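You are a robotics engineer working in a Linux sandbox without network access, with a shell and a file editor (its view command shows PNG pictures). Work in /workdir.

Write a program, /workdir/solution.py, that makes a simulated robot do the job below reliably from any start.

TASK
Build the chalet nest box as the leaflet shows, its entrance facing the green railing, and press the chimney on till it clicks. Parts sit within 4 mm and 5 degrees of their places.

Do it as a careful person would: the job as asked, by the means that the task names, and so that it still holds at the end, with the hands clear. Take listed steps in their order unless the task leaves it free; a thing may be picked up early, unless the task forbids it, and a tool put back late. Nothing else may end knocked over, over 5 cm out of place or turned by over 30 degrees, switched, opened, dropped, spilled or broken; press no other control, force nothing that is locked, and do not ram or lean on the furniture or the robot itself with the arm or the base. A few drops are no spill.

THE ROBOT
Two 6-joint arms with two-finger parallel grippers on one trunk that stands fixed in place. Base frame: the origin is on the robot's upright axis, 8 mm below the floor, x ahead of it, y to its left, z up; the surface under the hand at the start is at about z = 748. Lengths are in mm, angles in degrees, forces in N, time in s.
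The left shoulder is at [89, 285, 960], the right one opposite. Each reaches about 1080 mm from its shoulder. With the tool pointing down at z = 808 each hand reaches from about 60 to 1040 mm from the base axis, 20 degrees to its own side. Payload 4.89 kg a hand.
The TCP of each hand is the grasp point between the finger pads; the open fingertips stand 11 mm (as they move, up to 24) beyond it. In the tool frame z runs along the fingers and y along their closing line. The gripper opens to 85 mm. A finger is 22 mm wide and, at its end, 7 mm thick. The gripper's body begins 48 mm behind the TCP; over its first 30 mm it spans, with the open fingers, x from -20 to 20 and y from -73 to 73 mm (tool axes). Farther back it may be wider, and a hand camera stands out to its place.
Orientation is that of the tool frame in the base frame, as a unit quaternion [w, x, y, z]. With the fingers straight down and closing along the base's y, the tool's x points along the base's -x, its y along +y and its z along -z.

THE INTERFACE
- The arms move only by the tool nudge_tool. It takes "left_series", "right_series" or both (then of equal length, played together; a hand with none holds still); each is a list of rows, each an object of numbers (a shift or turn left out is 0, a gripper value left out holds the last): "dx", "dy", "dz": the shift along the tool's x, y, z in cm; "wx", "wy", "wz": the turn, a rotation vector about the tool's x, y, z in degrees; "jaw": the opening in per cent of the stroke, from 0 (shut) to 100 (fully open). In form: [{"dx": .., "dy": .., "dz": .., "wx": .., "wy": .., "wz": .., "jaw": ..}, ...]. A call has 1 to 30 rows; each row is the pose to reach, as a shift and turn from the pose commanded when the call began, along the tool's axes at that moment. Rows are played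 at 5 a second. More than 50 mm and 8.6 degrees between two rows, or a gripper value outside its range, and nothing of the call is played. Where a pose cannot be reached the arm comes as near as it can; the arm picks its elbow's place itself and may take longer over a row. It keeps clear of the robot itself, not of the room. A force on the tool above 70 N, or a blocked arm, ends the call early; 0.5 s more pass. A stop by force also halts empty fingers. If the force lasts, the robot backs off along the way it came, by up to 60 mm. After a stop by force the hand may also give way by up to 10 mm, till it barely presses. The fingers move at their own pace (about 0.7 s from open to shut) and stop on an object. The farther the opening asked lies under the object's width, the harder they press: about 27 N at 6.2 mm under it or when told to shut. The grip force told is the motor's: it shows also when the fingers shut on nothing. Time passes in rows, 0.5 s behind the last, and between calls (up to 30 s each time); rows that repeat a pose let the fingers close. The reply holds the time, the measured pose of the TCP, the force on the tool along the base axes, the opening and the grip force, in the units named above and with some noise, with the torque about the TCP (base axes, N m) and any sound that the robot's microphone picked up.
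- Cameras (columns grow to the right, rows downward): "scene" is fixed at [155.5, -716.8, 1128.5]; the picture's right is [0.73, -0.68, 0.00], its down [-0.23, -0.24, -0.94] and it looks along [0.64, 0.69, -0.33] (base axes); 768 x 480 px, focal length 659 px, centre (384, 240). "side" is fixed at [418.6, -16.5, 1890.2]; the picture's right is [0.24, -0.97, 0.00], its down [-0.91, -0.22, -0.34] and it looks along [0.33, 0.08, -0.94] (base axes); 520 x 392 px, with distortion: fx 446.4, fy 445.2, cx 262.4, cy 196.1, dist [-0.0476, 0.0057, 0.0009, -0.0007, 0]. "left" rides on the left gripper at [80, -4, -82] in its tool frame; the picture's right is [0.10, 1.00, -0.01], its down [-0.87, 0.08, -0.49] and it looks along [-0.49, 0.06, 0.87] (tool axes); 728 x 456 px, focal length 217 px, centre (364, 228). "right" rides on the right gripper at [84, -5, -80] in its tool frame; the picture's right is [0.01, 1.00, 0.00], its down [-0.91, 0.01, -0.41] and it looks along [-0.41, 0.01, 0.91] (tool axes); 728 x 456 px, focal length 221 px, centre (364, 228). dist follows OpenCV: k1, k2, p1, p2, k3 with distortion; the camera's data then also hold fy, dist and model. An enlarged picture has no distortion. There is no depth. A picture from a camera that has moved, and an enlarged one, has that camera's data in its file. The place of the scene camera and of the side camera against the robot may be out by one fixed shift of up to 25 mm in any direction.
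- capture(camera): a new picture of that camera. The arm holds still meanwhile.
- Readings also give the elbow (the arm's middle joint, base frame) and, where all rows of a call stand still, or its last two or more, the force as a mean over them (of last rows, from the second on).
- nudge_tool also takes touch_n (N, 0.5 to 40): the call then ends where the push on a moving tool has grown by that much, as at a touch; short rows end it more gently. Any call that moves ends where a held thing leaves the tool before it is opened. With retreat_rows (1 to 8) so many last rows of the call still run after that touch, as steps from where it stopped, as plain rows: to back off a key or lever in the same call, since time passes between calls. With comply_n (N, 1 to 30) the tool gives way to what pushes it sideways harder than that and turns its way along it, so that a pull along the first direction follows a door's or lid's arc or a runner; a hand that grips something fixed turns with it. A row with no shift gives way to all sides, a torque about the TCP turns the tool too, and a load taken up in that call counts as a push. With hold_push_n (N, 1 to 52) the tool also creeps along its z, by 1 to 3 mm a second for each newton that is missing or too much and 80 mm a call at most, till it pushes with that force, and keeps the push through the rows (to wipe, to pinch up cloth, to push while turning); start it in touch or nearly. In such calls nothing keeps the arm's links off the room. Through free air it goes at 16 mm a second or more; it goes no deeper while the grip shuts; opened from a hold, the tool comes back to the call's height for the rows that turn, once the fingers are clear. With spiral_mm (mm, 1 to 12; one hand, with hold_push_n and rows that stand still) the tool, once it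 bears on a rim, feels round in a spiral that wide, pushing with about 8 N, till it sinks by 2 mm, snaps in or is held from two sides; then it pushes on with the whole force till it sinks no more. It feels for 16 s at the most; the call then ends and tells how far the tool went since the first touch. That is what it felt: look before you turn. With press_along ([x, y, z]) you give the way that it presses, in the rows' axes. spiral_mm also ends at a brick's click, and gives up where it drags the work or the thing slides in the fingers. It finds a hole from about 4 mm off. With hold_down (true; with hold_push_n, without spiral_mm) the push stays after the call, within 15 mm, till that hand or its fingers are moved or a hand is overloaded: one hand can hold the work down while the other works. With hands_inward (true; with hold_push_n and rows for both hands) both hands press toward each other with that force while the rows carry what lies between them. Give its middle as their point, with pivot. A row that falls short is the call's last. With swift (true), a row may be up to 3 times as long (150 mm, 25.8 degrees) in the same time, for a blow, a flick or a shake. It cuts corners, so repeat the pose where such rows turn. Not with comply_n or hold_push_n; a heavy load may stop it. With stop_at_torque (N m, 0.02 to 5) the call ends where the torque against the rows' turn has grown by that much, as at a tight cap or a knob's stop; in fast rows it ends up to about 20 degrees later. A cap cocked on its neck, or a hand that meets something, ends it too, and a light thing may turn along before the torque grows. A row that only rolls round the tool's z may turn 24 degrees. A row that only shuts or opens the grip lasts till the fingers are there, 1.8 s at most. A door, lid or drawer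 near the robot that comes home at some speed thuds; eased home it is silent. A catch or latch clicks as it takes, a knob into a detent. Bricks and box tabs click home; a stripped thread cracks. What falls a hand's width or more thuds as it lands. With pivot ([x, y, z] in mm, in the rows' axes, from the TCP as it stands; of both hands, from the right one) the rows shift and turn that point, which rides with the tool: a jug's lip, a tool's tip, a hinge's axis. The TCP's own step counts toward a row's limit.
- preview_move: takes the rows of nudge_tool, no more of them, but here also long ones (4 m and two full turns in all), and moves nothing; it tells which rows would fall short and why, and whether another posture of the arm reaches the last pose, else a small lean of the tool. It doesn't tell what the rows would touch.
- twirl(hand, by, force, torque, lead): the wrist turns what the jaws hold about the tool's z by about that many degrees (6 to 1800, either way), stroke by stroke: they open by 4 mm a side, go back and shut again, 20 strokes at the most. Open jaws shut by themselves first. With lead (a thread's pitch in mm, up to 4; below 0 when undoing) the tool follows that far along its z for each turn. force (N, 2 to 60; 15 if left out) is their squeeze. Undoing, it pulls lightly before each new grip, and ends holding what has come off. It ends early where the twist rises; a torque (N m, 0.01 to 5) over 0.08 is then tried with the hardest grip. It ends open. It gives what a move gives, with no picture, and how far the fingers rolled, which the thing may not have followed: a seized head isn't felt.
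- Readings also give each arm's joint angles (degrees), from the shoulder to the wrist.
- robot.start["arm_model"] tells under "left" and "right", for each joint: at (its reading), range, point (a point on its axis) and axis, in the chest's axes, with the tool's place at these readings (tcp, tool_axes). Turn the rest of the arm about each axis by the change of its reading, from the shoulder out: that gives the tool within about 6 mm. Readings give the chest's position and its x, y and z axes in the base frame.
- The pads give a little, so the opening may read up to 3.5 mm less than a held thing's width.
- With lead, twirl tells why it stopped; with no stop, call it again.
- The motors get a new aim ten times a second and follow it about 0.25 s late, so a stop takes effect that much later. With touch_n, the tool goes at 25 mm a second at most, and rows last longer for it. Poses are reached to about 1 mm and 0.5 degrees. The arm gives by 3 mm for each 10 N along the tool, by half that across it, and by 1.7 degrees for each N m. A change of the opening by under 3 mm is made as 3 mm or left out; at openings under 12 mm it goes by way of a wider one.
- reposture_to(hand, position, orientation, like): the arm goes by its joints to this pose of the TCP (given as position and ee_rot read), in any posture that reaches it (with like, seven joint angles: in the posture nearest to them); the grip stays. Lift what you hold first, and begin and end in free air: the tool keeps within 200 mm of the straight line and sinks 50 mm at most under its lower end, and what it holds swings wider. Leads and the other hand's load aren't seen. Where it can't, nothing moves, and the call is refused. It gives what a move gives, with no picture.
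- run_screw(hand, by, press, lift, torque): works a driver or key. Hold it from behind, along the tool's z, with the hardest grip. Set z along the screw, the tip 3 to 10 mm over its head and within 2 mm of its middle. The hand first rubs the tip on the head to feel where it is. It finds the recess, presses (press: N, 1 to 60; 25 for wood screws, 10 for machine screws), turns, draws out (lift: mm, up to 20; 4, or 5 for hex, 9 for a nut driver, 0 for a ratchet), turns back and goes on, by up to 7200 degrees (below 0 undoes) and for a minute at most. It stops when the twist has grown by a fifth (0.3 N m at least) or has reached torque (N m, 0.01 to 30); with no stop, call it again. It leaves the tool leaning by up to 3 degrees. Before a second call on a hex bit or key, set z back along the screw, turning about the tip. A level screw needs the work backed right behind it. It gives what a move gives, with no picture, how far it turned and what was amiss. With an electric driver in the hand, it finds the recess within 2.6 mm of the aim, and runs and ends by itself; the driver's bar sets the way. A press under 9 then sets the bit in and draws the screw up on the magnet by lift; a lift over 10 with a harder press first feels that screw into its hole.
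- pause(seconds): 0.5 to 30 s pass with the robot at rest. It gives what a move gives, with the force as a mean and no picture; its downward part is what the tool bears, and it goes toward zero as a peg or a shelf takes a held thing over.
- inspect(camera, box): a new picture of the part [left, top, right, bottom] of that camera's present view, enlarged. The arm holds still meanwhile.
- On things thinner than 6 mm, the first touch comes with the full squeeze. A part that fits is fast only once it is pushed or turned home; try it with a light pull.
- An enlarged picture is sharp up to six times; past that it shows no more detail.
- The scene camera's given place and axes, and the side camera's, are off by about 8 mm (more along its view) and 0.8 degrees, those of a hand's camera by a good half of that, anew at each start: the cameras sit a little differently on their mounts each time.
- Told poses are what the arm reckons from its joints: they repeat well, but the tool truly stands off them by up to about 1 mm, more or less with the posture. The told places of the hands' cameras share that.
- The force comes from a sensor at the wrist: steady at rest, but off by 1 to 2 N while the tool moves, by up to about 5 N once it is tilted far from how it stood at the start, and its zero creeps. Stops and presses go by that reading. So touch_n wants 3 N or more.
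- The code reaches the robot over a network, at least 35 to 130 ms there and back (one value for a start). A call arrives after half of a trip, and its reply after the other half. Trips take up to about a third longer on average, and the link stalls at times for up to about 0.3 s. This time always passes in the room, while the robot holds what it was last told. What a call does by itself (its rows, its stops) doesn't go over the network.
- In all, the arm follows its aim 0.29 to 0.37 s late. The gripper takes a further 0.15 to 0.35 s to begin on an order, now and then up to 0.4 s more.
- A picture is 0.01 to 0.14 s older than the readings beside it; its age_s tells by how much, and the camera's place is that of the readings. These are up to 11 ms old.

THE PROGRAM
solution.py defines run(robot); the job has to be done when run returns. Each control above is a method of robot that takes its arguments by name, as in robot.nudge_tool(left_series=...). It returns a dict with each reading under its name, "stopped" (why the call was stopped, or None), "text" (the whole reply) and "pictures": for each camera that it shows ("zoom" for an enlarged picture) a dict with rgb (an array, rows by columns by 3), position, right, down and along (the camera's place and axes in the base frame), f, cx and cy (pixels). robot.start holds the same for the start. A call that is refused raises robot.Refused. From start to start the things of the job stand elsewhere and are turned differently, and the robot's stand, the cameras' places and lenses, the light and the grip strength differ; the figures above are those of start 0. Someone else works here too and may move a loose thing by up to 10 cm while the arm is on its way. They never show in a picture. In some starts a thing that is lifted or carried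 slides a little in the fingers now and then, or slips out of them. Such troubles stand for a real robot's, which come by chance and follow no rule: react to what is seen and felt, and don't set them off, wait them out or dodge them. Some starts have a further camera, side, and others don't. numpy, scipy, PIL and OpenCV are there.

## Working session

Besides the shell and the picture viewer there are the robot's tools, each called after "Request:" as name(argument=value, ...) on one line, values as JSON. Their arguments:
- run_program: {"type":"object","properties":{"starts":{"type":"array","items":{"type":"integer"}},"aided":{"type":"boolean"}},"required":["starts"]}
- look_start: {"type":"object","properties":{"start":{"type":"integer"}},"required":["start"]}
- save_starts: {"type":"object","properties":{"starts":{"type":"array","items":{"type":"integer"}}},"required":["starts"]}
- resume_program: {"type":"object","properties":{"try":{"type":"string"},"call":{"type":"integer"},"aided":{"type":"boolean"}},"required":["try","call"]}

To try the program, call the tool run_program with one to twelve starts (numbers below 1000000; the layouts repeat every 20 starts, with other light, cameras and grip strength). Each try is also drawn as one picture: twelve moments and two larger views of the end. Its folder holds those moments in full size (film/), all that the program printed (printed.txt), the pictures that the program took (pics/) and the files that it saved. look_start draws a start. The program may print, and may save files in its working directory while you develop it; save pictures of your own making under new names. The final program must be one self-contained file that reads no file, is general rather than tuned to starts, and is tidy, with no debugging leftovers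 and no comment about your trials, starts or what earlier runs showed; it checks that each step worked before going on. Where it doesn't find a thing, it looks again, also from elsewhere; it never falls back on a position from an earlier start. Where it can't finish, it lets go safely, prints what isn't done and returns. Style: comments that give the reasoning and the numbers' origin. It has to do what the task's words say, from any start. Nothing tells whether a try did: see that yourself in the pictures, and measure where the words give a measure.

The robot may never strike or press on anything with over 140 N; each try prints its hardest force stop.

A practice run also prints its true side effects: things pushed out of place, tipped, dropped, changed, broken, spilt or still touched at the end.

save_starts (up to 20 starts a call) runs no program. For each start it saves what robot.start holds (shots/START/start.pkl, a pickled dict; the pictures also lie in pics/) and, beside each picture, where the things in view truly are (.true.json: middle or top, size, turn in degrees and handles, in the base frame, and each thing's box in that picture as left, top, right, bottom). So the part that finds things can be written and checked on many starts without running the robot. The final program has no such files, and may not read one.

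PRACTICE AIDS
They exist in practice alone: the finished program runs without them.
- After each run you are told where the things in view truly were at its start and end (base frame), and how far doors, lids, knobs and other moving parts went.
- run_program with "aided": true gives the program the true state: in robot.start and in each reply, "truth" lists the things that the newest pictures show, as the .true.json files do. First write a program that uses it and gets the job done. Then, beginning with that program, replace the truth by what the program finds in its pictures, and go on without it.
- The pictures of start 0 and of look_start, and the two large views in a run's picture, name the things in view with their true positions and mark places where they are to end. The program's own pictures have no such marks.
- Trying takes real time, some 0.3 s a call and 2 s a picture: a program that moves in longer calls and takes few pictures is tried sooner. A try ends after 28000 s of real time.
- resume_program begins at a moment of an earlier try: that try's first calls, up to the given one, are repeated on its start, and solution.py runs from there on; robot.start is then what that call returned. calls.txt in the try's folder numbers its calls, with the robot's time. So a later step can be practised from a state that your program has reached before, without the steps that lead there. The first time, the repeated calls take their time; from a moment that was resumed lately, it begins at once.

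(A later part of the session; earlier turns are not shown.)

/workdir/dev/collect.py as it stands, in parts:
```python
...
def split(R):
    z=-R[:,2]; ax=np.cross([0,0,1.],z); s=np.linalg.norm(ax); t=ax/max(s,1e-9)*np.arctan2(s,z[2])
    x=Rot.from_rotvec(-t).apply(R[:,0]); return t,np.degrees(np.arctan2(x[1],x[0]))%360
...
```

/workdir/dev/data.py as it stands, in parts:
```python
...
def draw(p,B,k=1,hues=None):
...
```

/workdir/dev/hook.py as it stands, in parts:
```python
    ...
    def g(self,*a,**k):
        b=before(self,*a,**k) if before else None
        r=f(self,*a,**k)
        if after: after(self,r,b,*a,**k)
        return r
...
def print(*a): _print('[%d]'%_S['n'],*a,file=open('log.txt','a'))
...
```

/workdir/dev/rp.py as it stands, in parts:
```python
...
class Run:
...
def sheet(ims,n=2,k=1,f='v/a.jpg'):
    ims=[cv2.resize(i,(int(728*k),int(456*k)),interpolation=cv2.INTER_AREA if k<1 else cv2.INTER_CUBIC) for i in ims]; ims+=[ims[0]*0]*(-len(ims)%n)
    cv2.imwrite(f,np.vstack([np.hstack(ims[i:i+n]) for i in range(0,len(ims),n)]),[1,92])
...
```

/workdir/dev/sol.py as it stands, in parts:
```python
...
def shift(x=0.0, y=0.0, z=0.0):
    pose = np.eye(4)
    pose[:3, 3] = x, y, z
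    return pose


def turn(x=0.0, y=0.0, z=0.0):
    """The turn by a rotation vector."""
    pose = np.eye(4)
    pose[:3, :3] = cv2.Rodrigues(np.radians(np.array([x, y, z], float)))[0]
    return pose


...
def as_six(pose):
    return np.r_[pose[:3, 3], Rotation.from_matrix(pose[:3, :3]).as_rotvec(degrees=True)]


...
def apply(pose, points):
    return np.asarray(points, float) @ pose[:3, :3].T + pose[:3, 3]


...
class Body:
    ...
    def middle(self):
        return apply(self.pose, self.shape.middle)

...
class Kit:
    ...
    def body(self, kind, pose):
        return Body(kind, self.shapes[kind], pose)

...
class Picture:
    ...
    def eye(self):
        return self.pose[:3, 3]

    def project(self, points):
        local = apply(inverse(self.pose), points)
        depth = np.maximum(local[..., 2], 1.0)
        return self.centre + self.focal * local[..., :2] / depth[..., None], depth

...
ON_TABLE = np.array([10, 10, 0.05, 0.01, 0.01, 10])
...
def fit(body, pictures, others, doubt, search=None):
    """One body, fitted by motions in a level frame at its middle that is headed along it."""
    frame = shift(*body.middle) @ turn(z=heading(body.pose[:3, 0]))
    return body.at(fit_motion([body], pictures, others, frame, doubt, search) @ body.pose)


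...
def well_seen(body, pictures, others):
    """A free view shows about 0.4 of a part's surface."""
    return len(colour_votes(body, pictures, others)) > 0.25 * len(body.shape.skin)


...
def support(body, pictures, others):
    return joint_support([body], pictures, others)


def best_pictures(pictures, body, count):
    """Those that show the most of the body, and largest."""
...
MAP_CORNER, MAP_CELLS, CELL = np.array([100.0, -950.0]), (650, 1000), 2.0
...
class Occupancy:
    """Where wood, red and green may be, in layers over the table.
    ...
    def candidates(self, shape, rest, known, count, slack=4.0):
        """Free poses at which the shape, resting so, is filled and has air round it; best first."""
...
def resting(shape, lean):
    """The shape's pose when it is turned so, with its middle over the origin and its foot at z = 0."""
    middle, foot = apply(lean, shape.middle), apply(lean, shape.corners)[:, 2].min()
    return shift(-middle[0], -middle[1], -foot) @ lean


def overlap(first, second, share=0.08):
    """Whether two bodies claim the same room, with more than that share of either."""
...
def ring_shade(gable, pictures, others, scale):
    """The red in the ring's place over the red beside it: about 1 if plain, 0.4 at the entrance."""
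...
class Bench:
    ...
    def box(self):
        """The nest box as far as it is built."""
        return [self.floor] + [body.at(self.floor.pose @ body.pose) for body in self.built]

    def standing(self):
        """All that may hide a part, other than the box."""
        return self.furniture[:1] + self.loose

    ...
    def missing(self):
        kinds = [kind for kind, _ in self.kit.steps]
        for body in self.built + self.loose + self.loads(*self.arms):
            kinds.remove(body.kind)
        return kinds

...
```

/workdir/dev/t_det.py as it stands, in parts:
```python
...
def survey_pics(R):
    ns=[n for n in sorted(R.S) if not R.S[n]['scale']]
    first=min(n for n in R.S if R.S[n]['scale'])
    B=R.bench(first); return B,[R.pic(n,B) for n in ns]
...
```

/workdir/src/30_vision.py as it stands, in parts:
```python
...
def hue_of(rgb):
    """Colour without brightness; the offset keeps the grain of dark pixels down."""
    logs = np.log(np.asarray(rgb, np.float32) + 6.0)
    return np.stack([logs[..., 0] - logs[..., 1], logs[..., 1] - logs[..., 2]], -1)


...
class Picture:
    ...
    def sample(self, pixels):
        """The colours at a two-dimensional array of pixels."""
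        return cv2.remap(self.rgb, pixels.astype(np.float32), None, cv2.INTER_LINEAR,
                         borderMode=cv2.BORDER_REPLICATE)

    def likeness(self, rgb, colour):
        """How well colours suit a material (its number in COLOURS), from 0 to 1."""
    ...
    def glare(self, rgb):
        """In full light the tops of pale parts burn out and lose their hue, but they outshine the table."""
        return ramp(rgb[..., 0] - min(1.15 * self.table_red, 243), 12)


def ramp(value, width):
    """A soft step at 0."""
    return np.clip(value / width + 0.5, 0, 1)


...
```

```bash
cd /workdir && cat src/40_search.py
```

```text
# ======================================================================================
# Finding things whose place is not known
# ======================================================================================

# The searched stretch of the base frame covers all that the arms can reach ahead of them.
MAP_CORNER, MAP_CELLS, CELL = np.array([100.0, -950.0]), (650, 1000), 2.0
LAYER = 10.0
TOLD_LEVEL = 748.0
MOUNT_DOUBT = np.array([5, 5, 7, 0.5, 0.5, 0.5])
SURE = 0.3    # a part that is there has a support of 0.5 to 0.9, one that is not has less than 0.2
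BOX_SURE = 0.2    # many of the box's outlines have like wood behind them, so it scores less
FOUND = 0.45  # but the best of many wrong guesses comes to 0.4


def from_above(picture, image, height):
    """An image of the picture's size, laid on the map as if all of it lay at that height."""
    lens = np.array([[picture.focal, 0, picture.centre[0]], [0, picture.focal, picture.centre[1]], [0, 0, 1]])
    cells = np.array([[0, CELL, MAP_CORNER[0]], [CELL, 0, MAP_CORNER[1]], [0, 0, height], [0, 0, 1]])
    return cv2.warpPerspective(image, lens @ inverse(picture.pose)[:3] @ cells, MAP_CELLS[::-1],
                               flags=cv2.INTER_LINEAR | cv2.WARP_INVERSE_MAP)


def open_view(picture, level, others=()):
    """1 at the pixels that look down on the table, at 25 degrees or more, past the fingers."""
    columns, rows = picture.size // 8
    pixels = lattice(np.arange(rows), np.arange(columns))[:, ::-1] * 8 + 3.5
    rays = picture.rays(pixels) @ picture.pose[:3, :3].T
    free = rays[:, 2] < -np.sin(np.radians(25))
    free[free] = picture.shows(picture.eye + rays[free] * (level - picture.eye[2]) / rays[free, 2:], others)
    return cv2.resize(free.reshape(rows, columns).astype(np.float32), tuple(picture.size.tolist())) ** 4


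class Occupancy:
    """Where wood, red and green may be, in layers over the table.

    A cell is empty if a picture shows bare table through it.  A part of another colour in
    front of it tells nothing.
    """

    FAMILY = np.array([0, 0, 1, 2, -1])    # by COLOURS: both woods are one, white cannot be told

    def __init__(self, pictures, table, others=(), layers=6):
        self.table, level = table, table[2, 3]
        sums = np.zeros((layers, *MAP_CELLS, 4), np.float32)
        for picture in pictures:
            # Colours bleed by a few pixels; a part ends where its colour has faded to under a half.
            strength = np.linalg.norm(hue_of(picture.rgb) - picture.camera.grey, axis=2)
            solid = ramp(strength - 0.45 * cv2.dilate(strength, np.ones((7, 7))), 0.05)
            solid = np.maximum(solid, picture.glare(picture.rgb))
            pale, brown, red, green = solid * np.moveaxis(picture.likeness(picture.rgb[:, :, None], np.arange(4)), 2, 0)
            wood = np.maximum(pale, brown)
            image = np.dstack([wood, red, green, 1 - np.max([wood, red, green], 0)])
            image = (image * open_view(picture, level, others)[..., None]).astype(np.float32)
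            for layer in range(layers):
                sums[layer] += from_above(picture, image, level + (layer + 0.5) * LAYER)
        for layer in sums:
            against = 3 * layer[..., 3:] + 0.1 * layer.sum(2, keepdims=True) + 0.05
            layer /= layer + against
        self.cells = sums[..., :3].copy()

    def at(self, spots, offsets, family):
        """The cells at map spots (n x 2) plus offsets (m x 3, mm; z from the table): n x m."""
        strides = np.array(self.cells.strides) // self.cells.itemsize
        layer = np.clip(offsets[:, 2] // LAYER, 0, len(self.cells) - 1)
        steps = np.c_[layer, np.rint(offsets[:, :2] / CELL), family].astype(int)
        return self.cells.take((spots @ strides[1:3])[:, None] + steps @ strides, mode="clip")

    def candidates(self, shape, rest, known, count, slack=4.0):
        """Free poses at which the shape, resting so, is filled and has air round it; best first."""
        family = self.FAMILY[shape.skin_colour]
        points, normals = apply(rest, shape.skin), shape.skin_normal @ rest[:3, :3].T
        # Where few views see past it, a part seems up to 5 mm fatter; so the air is also probed farther out.
        dice = np.random.default_rng(0)
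        inner = points - 0.7 * slack * normals
        outer = points + (slack + dice.uniform(1, 7, (len(points), 1))) * normals
        inside = dice.permutation(np.flatnonzero(family >= 0))
        around = (family >= 0) & (shape.distance(apply(inverse(rest), outer)) > 0.7 * slack)
        # Each side and each colour counts alike, however small: the ends tell long from short.
        sides = [np.flatnonzero(around & (normals[:, axis] * way > 0.55)) for axis in (0, 1) for way in (-1, 1)]
        sides = [dice.permutation(side)[:14] for side in sides if len(side)]
        fills = [inside[family[inside] == one] for one in np.unique(family[inside])]
        fills = [fill[:30] for fill in fills if len(fill) > 5]
        main = max(fills, key=len)
        core = main[np.argsort(np.linalg.norm(inner[main, :2], axis=1))[[0, -1, -2, -3]]]
        stride = int(slack // 3)
        spots = lattice(*[np.arange(0, n, stride) for n in MAP_CELLS]).astype(int)
        spots = spots[self.at(spots, inner[core[:1]] * UP, family[core[:1]])[:, 0] > 0.3]
        on_table = (MAP_CORNER + spots * CELL - self.table[:2, 3]) @ self.table[:2, :2]
        spots = spots[(np.abs(on_table) < TABLE_HALF).all(1)]
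        found = [np.zeros((0, 4))]
        for yaw in range(0, 360, 3):
            filled, empty = apply(turn(z=yaw), inner), apply(turn(z=yaw), outer)
            likely = spots[self.at(spots, filled[core], family[core]).mean(1) > 0.4]
            score = (np.mean([self.at(likely, filled[fill], family[fill]).mean(1) for fill in fills], 0)
                     - np.mean([self.at(likely, empty[side], family[side]).mean(1) for side in sides], 0))
            found.append(np.c_[score, MAP_CORNER + likely * CELL, np.full(len(likely), yaw)][score > 0.22])
        found, poses = np.vstack(found), []
        while len(found) and len(poses) < count:
            _, x, y, yaw = found[found[:, 0].argmax()]
            frame = shift(x, y, self.table[2, 3]) @ turn(z=yaw)
            if not any(overlap(Body("trial", shape, frame @ rest), body, 0.3) for body in known):
                poses.append(frame @ rest)
            apart = np.abs((found[:, 1:3] - [x, y]) @ frame[:2, :2])
            found = found[(apart > [0.5 * shape.radius, 14]).any(1) | (np.abs(wrapped(2 * (found[:, 3] - yaw))) > 40)]
        return poses


def resting(shape, lean):
    """The shape's pose when it is turned so, with its middle over the origin and its foot at z = 0."""
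    middle, foot = apply(lean, shape.middle), apply(lean, shape.corners)[:, 2].min()
    return shift(-middle[0], -middle[1], -foot) @ lean


def overlap(first, second, share=0.08):
    """Whether two bodies claim the same room, with more than that share of either."""
    if second.kind == "leaflet":    # a flat part can slide a centimetre under its foot
        share = 0.35
    return near(first, second) and any(
        (a.distance(apply(b.pose, b.shape.skin - 3 * b.shape.skin_normal)) < 0).mean() > share
        for a, b in ((first, second), (second, first)))


def near(first, second):
    return np.linalg.norm(first.middle - second.middle) < first.shape.radius + second.shape.radius


def without(bodies, body):
    return [other for other in bodies if other is not body]


def cameras_of(pictures):
    return list(dict.fromkeys(picture.camera for picture in pictures))


def table_hue(pictures):
    """The commonest hue among the pixels that are neither dark nor strongly coloured."""
    rgb = np.vstack([picture.rgb[:picture.size[1] * 2 // 3:4, ::4].reshape(-1, 3) for picture in pictures])
    hues = hue_of(rgb[(rgb[:, 1] > 60) & (rgb.max(1) < 245)])
    grey = np.array([0.03, 0.07], np.float32)    # the table is a slightly warm grey
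    for radius in (0.2, 0.12, 0.08, 0.05, 0.05):
        grey = np.median(hues[np.linalg.norm(hues - grey, axis=1) < radius], 0)
    return grey


def features(picture):
    """Rays (in the camera's axes) through a picture's marked points, and their descriptions."""
    grey = cv2.cvtColor(picture.rgb, cv2.COLOR_RGB2GRAY).astype(np.uint8)
    finder = cv2.SIFT_create(1200, contrastThreshold=0.012, enable_precise_upscale=True)
    points, looks = finder.detectAndCompute(grey, None)
    rays = picture.rays(np.array([point.pt for point in points]))
    free = picture.shows(apply(picture.pose, 300 * rays))
    return rays[free], np.sqrt(looks / looks.sum(1, keepdims=True))[free]


def calibrate(pictures):
    """Set the cameras' mounts so that rays to the same marks meet.

    A hand camera sits up to a centimetre off its told place, a joint has 0.8 mm of play.  The
    wood's grain and the leaflet's print serve as marks, so nothing need be recognised yet.
    """
    marks, pairs = [features(picture) for picture in pictures], []
    for i, j in itertools.combinations(range(len(pictures)), 2):
        unlike = 1 - marks[i][1] @ marks[j][1].T
        mate, nearest = unlike.argmin(1), np.partition(unlike, 1, axis=1)
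        sure = (nearest[:, 0] < 0.55 * nearest[:, 1]) & (unlike.argmin(0)[mate] == np.arange(len(mate)))
        pairs.append((np.tile([i, j], (sure.sum(), 1)), np.stack([marks[i][0][sure], marks[j][0][mate[sure]]], 1)))
    views, rays = map(np.concatenate, zip(*pairs))
    cameras = cameras_of(pictures)

    def misses(mounts):
        """Set the mounts, and tell by how many pixels the two rays of each pair pass each other."""
        for camera, mount in zip(cameras, mounts.reshape(-1, 6)):
            camera.mount = motion(mount)
        poses = np.array([picture.pose for picture in pictures])[views]
        eyes, ways = poses[..., :3, 3], np.einsum("...ij,...j->...i", poses[..., :3, :3], rays)
        normals = np.cross((eyes[:, 0] - eyes[:, 1])[:, None], ways)
        return pictures[0].focal * dot(normals[:, 0], ways[:, 1]) / np.linalg.norm(normals, axis=(1, 2))

    firmness = np.tile(MOUNT_DOUBT, len(cameras)) ** -2.0
    mounts = np.zeros(len(firmness))
    for tolerance in (6, 4, 3, 2, 1.5, 1, 0.7, 0.5, 0.4, 0.4):
        miss = misses(mounts)
        rates = np.array([(misses(mounts + 0.001 * one) - miss) / 0.001 for one in np.eye(len(mounts))])
        weighted = rates * (tolerance / (tolerance ** 2 + miss ** 2)) ** 2
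        mounts -= np.linalg.solve(weighted @ rates.T + np.diag(firmness), weighted @ miss + firmness * mounts)
    misses(mounts)


def table_level(pictures):
    """The height at which the grain of the bare table, seen from all sides, falls together."""
    grains = []
    for picture in pictures:
        logs = np.log(picture.rgb.mean(2) + 10)
        grain = np.clip(logs - cv2.GaussianBlur(logs, (0, 0), 4), -0.05, 0.05)
        bare = cv2.erode(picture.likeness(cv2.blur(picture.rgb, (3, 3)), COLOURS.index("grey")), np.ones((9, 9)))
        grains.append((grain * bare * open_view(picture, TOLD_LEVEL)).astype(np.float32))

    def agreement(level):
        return np.square(sum(from_above(picture, grain, level) for picture, grain in zip(pictures, grains))).sum()

    rough = max(TOLD_LEVEL + np.arange(-30, 25, 3), key=agreement)
    return max(rough + np.arange(-2, 2.1, 0.5), key=agreement)


def adjust(pictures, bodies, kit, reaches):
    """Refine the mounts, the table's height, the kit's size and the parts' places together."""
    cameras = cameras_of(pictures)
    doubt = np.r_[5, 0.05, np.tile(MOUNT_DOUBT / 3, len(cameras)), np.tile([5, 5, 5], len(bodies))]
    drift = np.zeros(len(doubt))
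    mounts, places = np.split(np.arange(2, len(doubt)), [6 * len(cameras)])
    mounts, places = mounts.reshape(-1, 6), places.reshape(-1, 3)
    for reach in reaches:
        edges, rates = [], []
        for body, place in zip(bodies, places):
            for found in edges_in(best_pictures(pictures, body, 8), body, without(bodies, body), reach):
                rate = np.zeros((found.count, len(doubt)))
                rate[:, [*place, 0]] = found.rates(body.pose)[:, [0, 1, 5, 2]]
                rate[:, 1] = dot(found.points - body.pose[:3, 3], found.outward)
                rate[:, mounts[cameras.index(found.picture.camera)]] = -found.rates(found.picture.pose)
                edges.append(found)
                rates.append(rate)
        change = settle(edges, rates, doubt, 0 * drift, drift, reach / np.array([3, 3, 4, 5]))
        drift += change
        kit = Kit(kit.scale * (1 + change[1]))
        bodies = [kit.body(body.kind, body.pose @ shift(x, y, change[0]) @ turn(z=yaw))
                  for body, (x, y, yaw) in zip(bodies, change[places])]
        for camera, mount in zip(cameras, change[mounts]):
            camera.mount = camera.mount @ motion(mount)
    return bodies, kit


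def find_floor(pictures, occupancy):
    """The floor, with the kit of its size, and how well the pictures bear it out."""
    kits, found = [Kit(scale) for scale in (1.0, 0.92, 0.96, 1.04, 1.08)], [(0, None, None)]
    for pose in occupancy.candidates(kits[0].shapes["floor"], shift(x=-15), [], 3, slack=12):
        views = best_pictures(pictures, kits[0].body("floor", pose), 4)
        for kit in kits:
            floor = fit(kit.body("floor", pose), views, [], [10, 10, 2, 0.01, 0.01, 10], (16, 16, 0, 0, 0, 6))
            found.append((support(floor, views, []), floor, kit))
        if max(one[0] for one in found) > 0.35:
            break
    return max(found, key=lambda one: one[0])


def ring_shade(gable, pictures, others, scale):
    """The red in the ring's place over the red beside it: about 1 if plain, 0.4 at the entrance."""
    ratios = []
    for picture, way in itertools.product(pictures, (1, -1)):
        face = gable.pose @ shift(0, way * THICK[1] * scale, RING_HEIGHT * scale) @ turn(x=-90 * way)
        if dot(unit(picture.eye - face[:3, 3]), face[:3, 2]) > 0.25:
            spokes = np.array([turn(z=angle)[:3, 0] for angle in range(0, 360, 20)]) * scale
            ring, beside = apply(face, spokes * RING_RADIUS), apply(face, spokes * (RING_RADIUS + 8))
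            seen = picture.shows(ring, others) & picture.shows(beside, others)
            reds = picture.sample(picture.project(np.array([ring, beside]))[0])[..., 0]
            ratios += list((reds[0] / (reds[1] + 1))[seen])
    return np.median(ratios) if len(ratios) > 5 else None


def credit(body, pictures, others):
    """Its support, made comparable between kinds and poses.

    The chimney's white shaft hardly stands out from the table.  A body that need not be level
    gains a little by that freedom alone.
    """
    level = np.abs(body.pose[2, :3]).max() > 0.999999
    return support(body, pictures, others) * (1.25 if body.kind == "chimney" else 1) - (0 if level else 0.04)


def likeliest(kit, body, pictures, others):
    """The body or, if that fits better, a part of like shape at its place; with its credit."""
    rivals = [body]
    if body.kind.endswith(("log", "gable")):
        rivals += [fit(kit.body(kind, body.pose), pictures, others, ON_TABLE, (18, 3, 0, 0, 0, 2))
                   for kind in ("long log", "short log", "plain gable") if kit.shapes[kind] is not body.shape]
    if body.kind == "roof board":    # from below, only its holes tell which way round it lies
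        rivals.append(body.at(body.pose @ turn(z=180)))
    return max(((credit(one, pictures, others), one) for one in rivals), key=lambda option: option[0])


def refit_standing(body, pictures, others):
    """Close neighbours may have drawn a fit off, along or across; so try farther in both ways."""
    for search in ((5, 16, 0, 0, 0, 8), (30, 3, 0, 0, 0, 2)):
        body = max(body, fit(body, pictures, others, ON_TABLE, search), key=lambda one: support(one, pictures, others))
    return body


def refit_leaning(body, pictures, others):
    """The fit of a part that may lean on something, or lie with one end on it."""
    for search in ((0, 10, 10, 30, 0, 0), (0, 0, 10, 0, 12, 0), (0, 10, 0, 0, 0, 12),
                   (20, 3, 3, 0, 0, 0), (0, 4, 4, 16, 0, 0)):
        moved = fit_motion([body], pictures, others, body.pose @ shift(*body.shape.middle), FREE, search)
        body = max(body, body.at(moved @ body.pose), key=lambda one: credit(one, pictures, others))
    return body


def guesses_on_table(occupancy, pictures, known, body, rolls, count):
    """The body at the likeliest poses at which it rests on the table, rolled by one of those angles."""
    for roll in rolls:
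        for pose in occupancy.candidates(body.shape, resting(body.shape, turn(x=roll)), known, count):
            guess = body.at(pose)
            views = best_pictures(pictures, guess, 4)
            for yaw in (0, 180) if body.kind == "roof board" or roll else (0,):
                yield fit(body.at(turned_about(guess.middle, yaw * UP, pose)), views, known, ON_TABLE,
                          (9, 9, 0, 0, 0, 400 / body.shape.radius))


def sift(guesses, pictures, kit, wanted, known, fallen):
    """The guesses that hold good.  The best are taken first; what they hide no longer counts against the others."""
    trials = [(support(body, views, known), body, views)
              for body in guesses for views in [best_pictures(pictures, body, 4)]]
    found, wanted, refitted = [], list(wanted), []
    while trials and wanted:
        trials.sort(key=lambda trial: -trial[0])
        rough = [trial for trial in trials[:6 if fallen else 1] if trial[1] not in refitted and trial[0] > SURE / 2]
        score, body, views = (rough or trials)[0]
        trials = [trial for trial in trials if trial[1] is not body]
        if rough:
            body = refit_standing(body, views, known + found)
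            body = refit_leaning(body, views, known + found) if fallen else body
            score, body = likeliest(kit, body, views, known + found)
            refitted.append(body)
            trials.append((score, body, views))
            continue
        if score < FOUND:
            break
        if "gable" in body.kind:
            shade = ring_shade(body, best_pictures(pictures, body, 10), known + found, kit.scale)
            if shade is None:
                continue
            body.kind = "entrance gable" if shade < 0.8 else "plain gable"
        if "log" in body.kind and tilt(body.pose) > 90:    # a log is the same either way up
            body.pose = body.pose @ shift(z=body.shape.high[2]) @ turn(x=180)
        if (body.kind in wanted and well_seen(body, views, known + found)
                and not any(overlap(body, other) for other in known + found)):
            wanted.remove(body.kind)
            found.append(body)
            trials = [(credit(one, views, known + found) if near(one, body) else score, one, views)
                      for score, one, views in trials if not overlap(one, body)]
    return found


def samples(kit, kinds):
    """One body of each shape among those kinds."""
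    return [kit.body(kind, np.eye(4)) for kind in sorted({kind.replace("entrance", "plain") for kind in kinds})]


def find_standing(pictures, occupancy, kit, wanted, known):
    guesses = [guess for body in samples(kit, wanted)
               for guess in guesses_on_table(occupancy, pictures, known, body, (0,), 25)]
    return sift(guesses, pictures, kit, wanted, known, fallen=False)


# The furniture, measured in the pictures: half the table top's depth and width; a wall stands
# 18 mm beyond its left end, and the balcony's rail, 300 mm higher, 45 mm beyond its far edge.
TABLE_HALF = np.array([394.0, 639.0])
WALL_Y, RAIL_X, RAIL_Z = 657.0, 439.0, 305.0


def to_table_edge(table, points):
    return (TABLE_HALF - np.abs(apply(inverse(table), points)[:, :2])).min()


def find_table(pictures, level):
    """The pose of the table top's middle, x away from the robot: the best-edged rectangle."""
    slopes, seen = np.zeros((2, *MAP_CELLS, 3), np.float32), np.zeros(MAP_CELLS, np.float32)
    for picture in pictures:
        logs = cv2.GaussianBlur(from_above(picture, np.log(picture.rgb + 20), level), (0, 0), 2)
        valid = cv2.erode(from_above(picture, open_view(picture, level), level), np.ones((13, 13)))
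        seen += valid
        # Slopes of what is not at this height lie elsewhere in each picture, and average out.
        slopes += np.array(np.gradient(logs, axis=(0, 1))) * valid[..., None]
    slopes /= seen[..., None] + 1
    middle = np.array(MAP_CELLS) / 2
    half_x, half_y = (TABLE_HALF / CELL).astype(int)
    best = (-1, None)
    for yaw in np.arange(-30, 30.1, 0.75):
        axes = turn(z=yaw)[:2, :2]
        warp = cv2.getRotationMatrix2D(tuple(middle[::-1]), -yaw, 1)
        steepness = np.minimum(np.abs(np.tensordot(axes.T.astype(np.float32), slopes, 1)).sum(3), 0.08)
        long_sides, ends = (cv2.blur(cv2.warpAffine(image, warp, MAP_CELLS[::-1]), size, borderType=cv2.BORDER_CONSTANT)
                            for image, size in zip(steepness, ((2 * half_y, 1), (1, 2 * half_x))))
        long_sides, ends = np.pad(long_sides, ((half_x, half_x), (0, 0))), np.pad(ends, ((0, 0), (half_y, half_y)))
        score = (np.sqrt(np.abs([long_sides[:-2 * half_x], long_sides[2 * half_x:],
                                 ends[:, :-2 * half_y], ends[:, 2 * half_y:]]))).sum(0)
        if score.max() > best[0]:
            cell = middle + axes @ (np.unravel_index(score.argmax(), score.shape) - middle)
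            best = (score.max(), shift(*(MAP_CORNER + cell * CELL), level) @ turn(z=yaw))
    return best[1]


def find_leaflet(pictures, table):
    """It leans at 60 degrees behind the table's middle, its foot 5 mm up, and is about an A3 sheet."""
    def fitted(size, pose, search):
        sheet = block((0, 303 * size), (-209 * size, 209 * size), (-3, 0), "white", pose=shift(z=5) @ turn(y=-60))
        return fit(Body("leaflet", Shape([sheet]), pose), pictures, [], ON_TABLE, search)

    best = functools.partial(max, key=lambda one: support(one, pictures, []))
    rough = best(fitted(0.97, table @ shift(200, y), (30, 25, 0, 0, 0, 6)) for y in range(-120, 121, 40))
    return best(fitted(size, rough.pose, (3, 40, 0, 0, 0, 0)) for size in np.arange(0.92, 1.08, 0.01))


def furniture_at(table, leaflet):
    """What the arms have to keep off."""
    room = Shape([block((-900, 900), (WALL_Y, WALL_Y + 300), (-100, 2000)),
                  block((RAIL_X, RAIL_X + 300), (-2000, 2000), (-100, RAIL_Z))], visible=False)
    top = Shape([block((-TABLE_HALF[0], TABLE_HALF[0]), (-2000, TABLE_HALF[1]), (-300, 0))], visible=False)
    x, y, z = leaflet.shape.high
    stand = Shape([Prism([(0, 0), (0, 5), (x, z), (200, 0)], (-y, y), "white")])
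    return [Body("leaflet", stand, leaflet.pose, 3), Body("wall and rail", room, table), Body("table", top, table)]
```

```bash
cd /workdir && sed -n 1,211p src/70_bench.py; cat dev/t_surv.py
```

```text
# ======================================================================================
# The bench: what stands where, kept up to date by looking
# ======================================================================================


# The first views of the left hand as (x, y, yaw, tilt); the right hand's are their mirror image.
# They are taken 330 mm over the table, which is above the leaflet's top, and differ in heading
# and tilt so that the camera's error can be told from the scene.
FIRST_VIEWS = ((600, 300, 180, 0), (780, 300, 90, 15), (560, 290, 120, 22), (790, 200, 175, 5),
               (700, 190, 265, 8), (540, 260, 220, 12))


class Bench:
    def __init__(self, robot):
        self.robot = robot
        self.arms = [Arm(robot, hand) for hand in HANDS]
        self.scene_camera = Camera()
        self.dice = np.random.default_rng(0)    # so that a second look is taken from elsewhere
        self.kit = self.table = self.floor = None
        self.furniture, self.loose = [], []
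        self.built = []    # bodies whose poses are given in the floor's frame

    def other(self, arm):
        return self.arms[1 - self.arms.index(arm)]

    def box(self):
        """The nest box as far as it is built."""
        return [self.floor] + [body.at(self.floor.pose @ body.pose) for body in self.built]

    def standing(self):
        """All that may hide a part, other than the box."""
        return self.furniture[:1] + self.loose

    def obstacles(self):
        return self.furniture + self.loose + (self.box() if self.floor else [])

    def over_floor(self, part):
        return self.floor.distance(part.corners * [1, 1, 0] + (self.floor.pose[2, 3] + DECK / 2) * UP).min() < 0

    @staticmethod
    def loads(*arms):
        return [arm.load() for arm in arms if arm.held]

    # ---- moving through the air ----

    def fly(self, arm, goal, gap=None):
        """Take the hand to the goal.  Whether there is a way."""
        obstacles = self.obstacles() + [self.other(arm).as_body()] + self.loads(self.other(arm))
        for berth in (25, 12):
            poses = route(arm, goal, arm.gap if gap is None else max(gap, arm.gap), obstacles, berth)
            if poses is not None:
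                if arm.play(poses, gap):
                    raise Trouble(arm.reading["stopped"], arm.pose[:3, 3])
                return True
        return False

    def reach(self, arm, goal, gap=None):
        """As fly, but the other hand makes way first."""
        self.park(self.other(arm), [goal])
        return self.fly(arm, goal, gap)

    def travel(self, arm, goal, gap=None):
        if not self.reach(arm, goal, gap):
            raise Trouble(f"the {arm.hand} hand finds no free way")

    def parking_spots(self, arm):
        """High and to its own side, above the scene camera's view; then farther and farther back."""
        return [arm.posed([x, self.table[1, 3] * share + y * arm.side, self.table[2, 3] + z], -UP, 0)
                for x, y, z, share in ((550, 380, 420, 1), (420, 450, 480, 0.5), (290, 480, 520, 0))]

    def park(self, arm, goals=()):
        """Take the hand out of the way of the other one, which is bound for those goals."""
        busy = self.other(arm)
        keep_off = self.furniture + [busy.as_body(shift(z=rise) @ pose, 10) for pose in [busy.aim, *goals]
                                     for rise in (0, 80)]
        spots = np.array(self.parking_spots(arm))
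        for spot in spots[np.argsort(-np.minimum(arm.clearance(spots, STROKE, keep_off, arm.held), 35), kind="stable")]:
            if np.linalg.norm(arm.aim[:3, 3] - spot[:3, 3]) < 20 or self.fly(arm, spot):
                return

    # ---- taking pictures ----

    def look(self, arm):
        """A hand camera's whole view."""
        rows, columns = self.robot.start["pictures"][arm.hand]["rgb"].shape[:2]
        data = self.robot.inspect(camera=arm.hand, box=[0, 0, columns, rows])["pictures"]["zoom"]
        return Picture(data, arm.camera, [arm.gripper(), self.other(arm).gripper()])

    def watch(self, point, half_width):
        """The scene camera's view of the room round a point, enlarged."""
        whole = Picture(self.robot.start["pictures"]["scene"], self.scene_camera)
        pixel, depth = whole.project(point)
        half = whole.size * np.clip(half_width * whole.focal / depth / whole.size[0], 1 / 12, 1 / 2)
        pixel = np.clip(pixel, half, whole.size - half)
        box = np.r_[pixel - half, pixel + half].round().astype(int).tolist()
        data = self.robot.inspect(camera="scene", box=box)["pictures"]["zoom"]
        screens = [body for arm in self.arms for body in (arm.gripper(), arm.as_body(smallest=25, share=0.65))]
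        return Picture(data, self.scene_camera, screens)

    def glance(self, point, azimuth, slant=25.0, distance=330.0):
        """A picture of the point from that side, or from as near to it as a hand can get."""
        arm = min(self.arms, key=lambda one: abs(one.base[1] - point[1]) + 400 * bool(one.held))
        for draw_in, rise in itertools.product(range(0, 320, 45), (0, 80)):
            eye = point + distance * (turn(z=azimuth) @ turn(y=slant))[:3, 2] + rise * UP
            eye[:2] += draw_in * unit(arm.base + [300, 0, 0] - eye)[:2]
            # Past the fingers, the camera's view centres 12 degrees off the tool's axis.
            poses = np.array([shift(*eye) @ turn(*swing(-UP, point - eye)) @ turn(z=yaw) @ turn(y=192)
                              @ shift(-82, 4, 81) for yaw in range(0, 360, 30)])
            poses = poses[arm.reaches(poses) & (arm.clearance(poses, STROKE, self.obstacles(), arm.held) > 30)]
            if len(poses) and self.reach(arm, poses[np.abs(arm.roll(poses)).argmin()], None if arm.held else STROKE):
                picture = self.look(arm)
                picture.screens += self.loads(arm)
                return [picture]
        return []

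    def look_round(self, point):
        first = self.dice.uniform(20, 70)
        pictures = [picture for side in range(0, 360, 90) for picture in self.glance(point, first + side)]
        if not pictures:
            raise Trouble("no hand can get to where it has to look")
        return pictures

    def look_over_table(self, ys):
        return [picture for y in ys for x, azimuth in ((-120, 180), (150, 0))
                for picture in self.glance(apply(self.table, [x, y, 0]), azimuth + 60 * np.sign(x * y), 12, 390)]

    # ---- finding things ----

    def survey(self):
        """Calibrate the cameras and find the table, the floor and the parts."""
        pictures = []
        for x, y, yaw, tilt in FIRST_VIEWS:
            for arm in self.arms:
                arm.go(shift(x, 25 + y * arm.side, TOLD_LEVEL + 330) @ turn(z=yaw * arm.side) @ turn(x=180)
                       @ turn(y=tilt), gap=STROKE)
                pictures.append(self.look(arm))
        for arm in self.arms:
            arm.camera.grey = table_hue([picture for picture in pictures if picture.camera is arm.camera])
        calibrate(pictures)
        self.table = find_table(pictures, table_level(pictures))
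        self.furniture = furniture_at(self.table, find_leaflet(pictures, self.table))
        for ys in ((-380, 420), (-130, 130), (-260, 0, 260)):
            pictures += self.look_over_table(ys)
            occupancy = Occupancy(pictures, self.table, self.standing())
            score, floor, kit = find_floor(pictures, occupancy)
            if score > BOX_SURE:
                break
        else:
            raise Trouble("the floor is not to be seen")
        (floor,), kit = adjust(pictures, [floor], kit, (4, 2.5))
        parts = find_standing(pictures, occupancy, kit, [kind for kind, _ in kit.steps], [floor] + self.standing())
        (self.floor, *self.loose), self.kit = adjust(pictures, [floor] + parts, kit, (3, 2, 2))
        self.table[2, 3] = self.floor.pose[2, 3]
        self.search(pictures)
        self.set_up_scene_camera()

    def set_up_scene_camera(self):
        """Its place is told to some 40 mm only; the parts just found tell it better."""
        for arm in self.arms:
            self.park(arm)
        picture = self.watch(self.floor.middle, 330)
        bare = apply(self.floor.pose, lattice(range(-350, 350, 15), range(-350, 350, 15), [0]))
        bare = bare[picture.shows(bare, self.standing() + self.box())]
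        self.scene_camera.grey = np.median(hue_of(picture.sample(picture.project(bare)[0][None])[0]), 0)
        self.anchor(picture, self.box() + self.loose, [], [30, 30, 20, 1.5, 1.5, 1], (60, 60, 0, 0, 0, 0))
        self.anchor(picture, self.box() + self.loose, [], [30, 30, 20, 1.5, 1.5, 1], (4, 4, 40, 0, 0, 2))

    @staticmethod
    def anchor(picture, bodies, others, doubt, search):
        """Shift the picture's camera so that the bodies show where they are known to be."""
        frame = shift(*bodies[0].middle - picture.eye) @ picture.pose
        moved = fit_motion(bodies, [picture], others, frame, doubt, search)
        picture.camera.mount = inverse(picture.told) @ inverse(moved) @ picture.pose

    def missing(self):
        kinds = [kind for kind, _ in self.kit.steps]
        for body in self.built + self.loose + self.loads(*self.arms):
            kinds.remove(body.kind)
        return kinds

    def search(self, pictures):
        """Look for the missing parts; each one that is found may explain what hid another."""
        while self.missing():
            found = find_anyhow(pictures, self.table, self.kit, self.missing(), self.standing() + self.box())
            if not found:
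                break
            self.loose += found

    def follow_parts(self, pictures):
        """Refit the loose parts that these pictures show well, and forget those that are gone."""
        for part in list(self.loose):
            others = without(self.standing(), part) + self.box()
            views = [picture for picture in best_pictures(pictures, part, 4)
                     if np.linalg.norm(picture.eye - part.middle) < 500]
            if not well_seen(part, views, others):
                continue
            moved = fit(part, views, others, ON_TABLE / 5, (3, 3, 0, 0, 0, 2))
            if support(moved, views, others) > SURE:
                part.pose = moved.pose
            else:
                self.loose.remove(part)

    def follow_box(self, pictures, others, search=(3, 3, 0, 0, 0, 0)):
        """Refit the box, which slides at a push of 5 N.  Whether it is still about where it was."""
        moved = fit_motion(self.box(), pictures, others, self.floor.pose, [2, 2, 0.3, 0.01, 0.01, 1], search)
        box = [body.at(moved @ body.pose) for body in self.box()]
        found = joint_support(box, pictures, others) > BOX_SURE
        if found:
            self.floor.pose = box[0].pose
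        return found

from t_det import *
from multiprocessing import Pool
def one(a):
    R=Run(a); B0,P=survey_pics(R); n0=len(B0.missing()); q=list(P); B=B0; B.loose=[]; B.floor=B.kit=None
    for x in B.arms: x.camera.mount=np.eye(4); x.go=lambda *a,**k:None
    B.look=lambda arm:q.pop(0); B.look_over_table=lambda ys:[q.pop(0) for _ in list(q)]; B.set_up_scene_camera=lambda:None
    t=time.process_time(); B.survey(); s={}
    for p in B.loose: s.setdefault(p.kind,[]).append(credit(p,best_pictures(P,p,4),without(B.standing(),p)+B.box()))
    return '%s was %d missing %s cpu %.0f '%(a[5:],n0,B.missing(),time.process_time()-t)+' '.join('%s %.2f'%(k[:5],min(v)) for k,v in sorted(s.items()))
if __name__=='__main__':
    D=[x for a in sys.argv[1:] for x in sorted(glob.glob('runs/'+(a.replace('_','_start') if '_' in a else a+'_*')))]
    with Pool(2) as P:
        for r in P.imap(one,D): print(r,flush=True)
```

```bash
cd /workdir && cat dev/t_det.py | head -12; cat > exp/g1.py <<'E'
import sys; sys.path.insert(0,'dev')
from t_det import *
import sol
R=Run('046_244'); B,P=survey_pics(R); print(B.missing())
k=B.kit; g=k.body('plain gable',shift(773,-194,B.table[2,3])@turn(z=-94)); known=B.standing()+B.box()
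V=best_pictures(P,g,4); g=fit(g,V,known,ON_TABLE,(3,3,0,0,0,2)); print(g.middle,support(g,V,known),[round(support(g,[v],known),2) for v in V],'shade',ring_shade(g,best_pictures(P,g,10),known,k.scale),well_seen(g,V,known),[o.kind for o in known if overlap(g,o)])
for p in best_pictures(P,g,10): print(ring_shade(g,[p],known,k.scale),end=' ')
occ=Occupancy(P,B.table,B.furniture[:1])
print([as_six(p)[[0,1,5]] for p in occ.candidates(g.shape,resting(g.shape,np.eye(4)),known,25) if np.linalg.norm(p[:2,3]-g.middle[:2])<50])
ims=[]
for v in best_pictures(P,g,6):
    im=draw(v,[g]); c=v.project(g.middle)[0].astype(int); im=cv2.copyMakeBorder(im,100,100,100,100,0); ims.append(im[c[1]+45:c[1]+155,c[0]+12:c[0]+188])
sheet(ims,3,.6)
E
python exp/g1.py
```

```text
from rp import *
import time
def survey_pics(R):
    ns=[n for n in sorted(R.S) if not R.S[n]['scale']]
    first=min(n for n in R.S if R.S[n]['scale'])
    B=R.bench(first); return B,[R.pic(n,B) for n in ns]
if __name__=='__main__':
  for a in sys.argv[1:]:
    R=Run(a); B,P=survey_pics(R); kit=B.kit
    T=true_bodies([t for t in truth(R.n%20) if t['name'].replace('nest box ','') in kit.shapes],kit.shapes,1)
    occ=Occupancy(P,B.table,B.furniture[:1])
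    print(a,'missing',B.missing())
['entrance gable']
[ 772.  -193.7  765.7] 0.6990207305960342 [np.float64(0.8), np.float64(0.64), np.float64(0.56), np.float64(0.67)] shade 0.5494934 True []
0.5611987 0.5360365 0.5675347 None 0.504234 0.5461176 None None None None []
```

View /workdir/v/a.jpg

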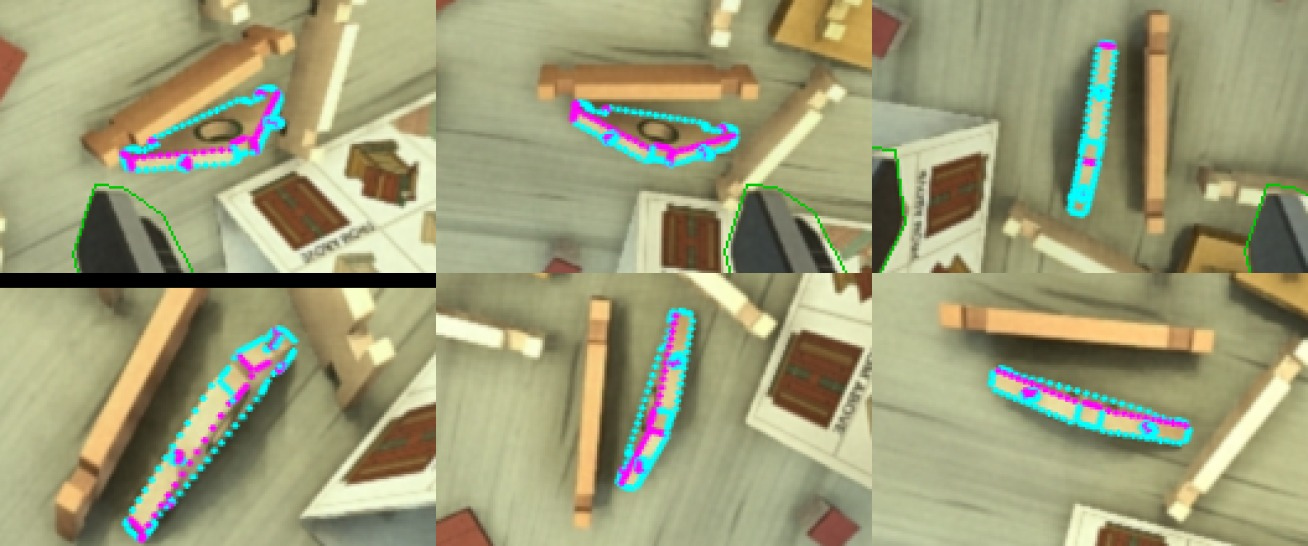

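```bash
cd /workdir && sed -n 1,75p src/30_vision.py; cat > exp/g2.py <<'E'
exec(open('exp/g1.py').read().split('for p in best')[0])
occ=Occupancy(P,B.table,B.furniture[:1])
print([a.camera.grey.round(2).tolist() for a in B.arms])
ims=[]
for v in best_pictures(P,g,6):
    strength = np.linalg.norm(hue_of(v.rgb) - v.camera.grey, axis=2)
    solid = ramp(strength - 0.45 * cv2.dilate(strength, np.ones((7, 7))), 0.05); solid = np.maximum(solid, v.glare(v.rgb))
    L=v.likeness(v.rgb[:, :, None], np.arange(4))
    c=v.project(g.middle)[0].astype(int)
    top=apply(g.pose,np.array([[x,0,59.5-abs(x)*.55] for x in (-40,-25,25,40)])*k.scale); rgb=v.sample(v.project(top)[0][None])[0]
    print(rgb.round().astype(int).tolist(),(hue_of(rgb)-v.camera.grey).astype(float).round(2).tolist())
    im=(np.dstack([solid,L[...,0],L[...,1]])*255).astype(np.uint8); im=cv2.copyMakeBorder(im,100,100,100,100,0); ims.append(im[c[1]+45:c[1]+155,c[0]+12:c[0]+188])
i,j=((g.middle[:2]-MAP_CORNER)/CELL).astype(int)
for l in (0,2,4): ims.append((occ.cells[l,i-40:i+40,j-64:j+64,[0,0,0]].transpose(1,2,0)*255).astype(np.uint8))
sheet(ims,3,.6)
E
python exp/g2.py
```

```text
# ======================================================================================
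# Pictures, and the fitting of a shape's edges to the edges in them
# ======================================================================================


def hue_of(rgb):
    """Colour without brightness; the offset keeps the grain of dark pixels down."""
    logs = np.log(np.asarray(rgb, np.float32) + 6.0)
    return np.stack([logs[..., 0] - logs[..., 1], logs[..., 1] - logs[..., 2]], -1)


class Camera:
    """What is learnt about one camera at this start."""

    def __init__(self):
        self.mount = np.eye(4)    # from the place it is told to have to its true place
        self.grey = None          # the hue in which it shows the table


class Picture:
    def __init__(self, data, camera, screens=()):
        self.camera = camera
        self.screens = list(screens)    # the robot's own hands, as they stood
        self.rgb = cv2.GaussianBlur(np.asarray(data["rgb"], np.float32), (0, 0), 0.7)
        self.size = np.array(self.rgb.shape[1::-1])
        self.focal = data["f"]
        self.centre = np.array([data["cx"], data["cy"]]) - 0.5    # pixel 0 spans 0 to 1
        axes = np.array([data["right"], data["down"], data["along"]]).T
        self.told = pose_of(data["position"], Rotation.from_matrix(axes))

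    @property
    def pose(self):
        return self.told @ self.camera.mount

    @property
    def eye(self):
        return self.pose[:3, 3]

    def project(self, points):
        local = apply(inverse(self.pose), points)
        depth = np.maximum(local[..., 2], 1.0)
        return self.centre + self.focal * local[..., :2] / depth[..., None], depth

    def rays(self, pixels):
        return unit(np.c_[(pixels - self.centre) / self.focal, np.ones(len(pixels))])

    def frames(self, points, border=3):
        pixels, depth = self.project(points)
        return (depth > 20) & (pixels > border).all(-1) & (pixels < self.size - 1 - border).all(-1)

    def shows(self, points, others=()):
        seen, eye = self.frames(points), self.eye
        for body in self.screens + list(others):
            if seen.any():
                seen[seen] = ~body.hides(eye, points[seen])
        return seen

    def sample(self, pixels):
        """The colours at a two-dimensional array of pixels."""
        return cv2.remap(self.rgb, pixels.astype(np.float32), None, cv2.INTER_LINEAR,
                         borderMode=cv2.BORDER_REPLICATE)

    def likeness(self, rgb, colour):
        """How well colours suit a material (its number in COLOURS), from 0 to 1."""
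        least, most, first, last = np.moveaxis(np.array(list(SECTORS.values()), np.float32)[colour], -1, 0)
        hue = hue_of(rgb) - self.camera.grey
        strength = np.hypot(hue[..., 0], hue[..., 1])
        angle = (np.degrees(np.arctan2(hue[..., 1], hue[..., 0])) + 90) % 360 - 90
        fits = (ramp(strength - least, 0.05) * ramp(most - strength, 0.05)
                * ramp(angle - first, 12) * ramp(last - angle, 12))
        return np.maximum(fits, self.glare(rgb) * (colour == COLOURS.index("pale")))

    def table_red(self):
        """The red of the table where it is well lit; the exposure differs from picture to picture."""
['entrance gable']
[ 772.  -193.7  765.7] 0.6990207305960342 [np.float64(0.8), np.float64(0.64), np.float64(0.56), np.float64(0.67)] shade 0.5494934 True []
[[0.029999999329447746, 0.20999999344348907], [-0.029999999329447746, 0.23000000417232513]]
[[175, 144, 91], [223, 199, 139], [224, 218, 161], [120, 99, 52]] [[0.22, 0.21], [0.14, 0.12], [0.05, 0.07], [0.22, 0.36]]
[[148, 118, 67], [219, 200, 139], [220, 208, 152], [134, 111, 66]] [[0.25, 0.29], [0.12, 0.12], [0.08, 0.08], [0.21, 0.27]]
[[143, 118, 71], [209, 196, 137], [210, 202, 149], [132, 107, 64]] [[0.22, 0.25], [0.09, 0.12], [0.07, 0.07], [0.22, 0.25]]
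[[152, 123, 74], [230, 212, 148], [231, 228, 171], [188, 157, 108]] [[0.23, 0.25], [0.11, 0.12], [0.04, 0.05], [0.2, 0.13]]
[[159, 123, 68], [228, 209, 145], [230, 222, 162], [158, 132, 84]] [[0.28, 0.33], [0.11, 0.12], [0.06, 0.08], [0.19, 0.21]]
[[166, 130, 76], [231, 209, 143], [234, 220, 160], [138, 107, 58]] [[0.26, 0.28], [0.12, 0.14], [0.08, 0.09], [0.27, 0.34]]
```

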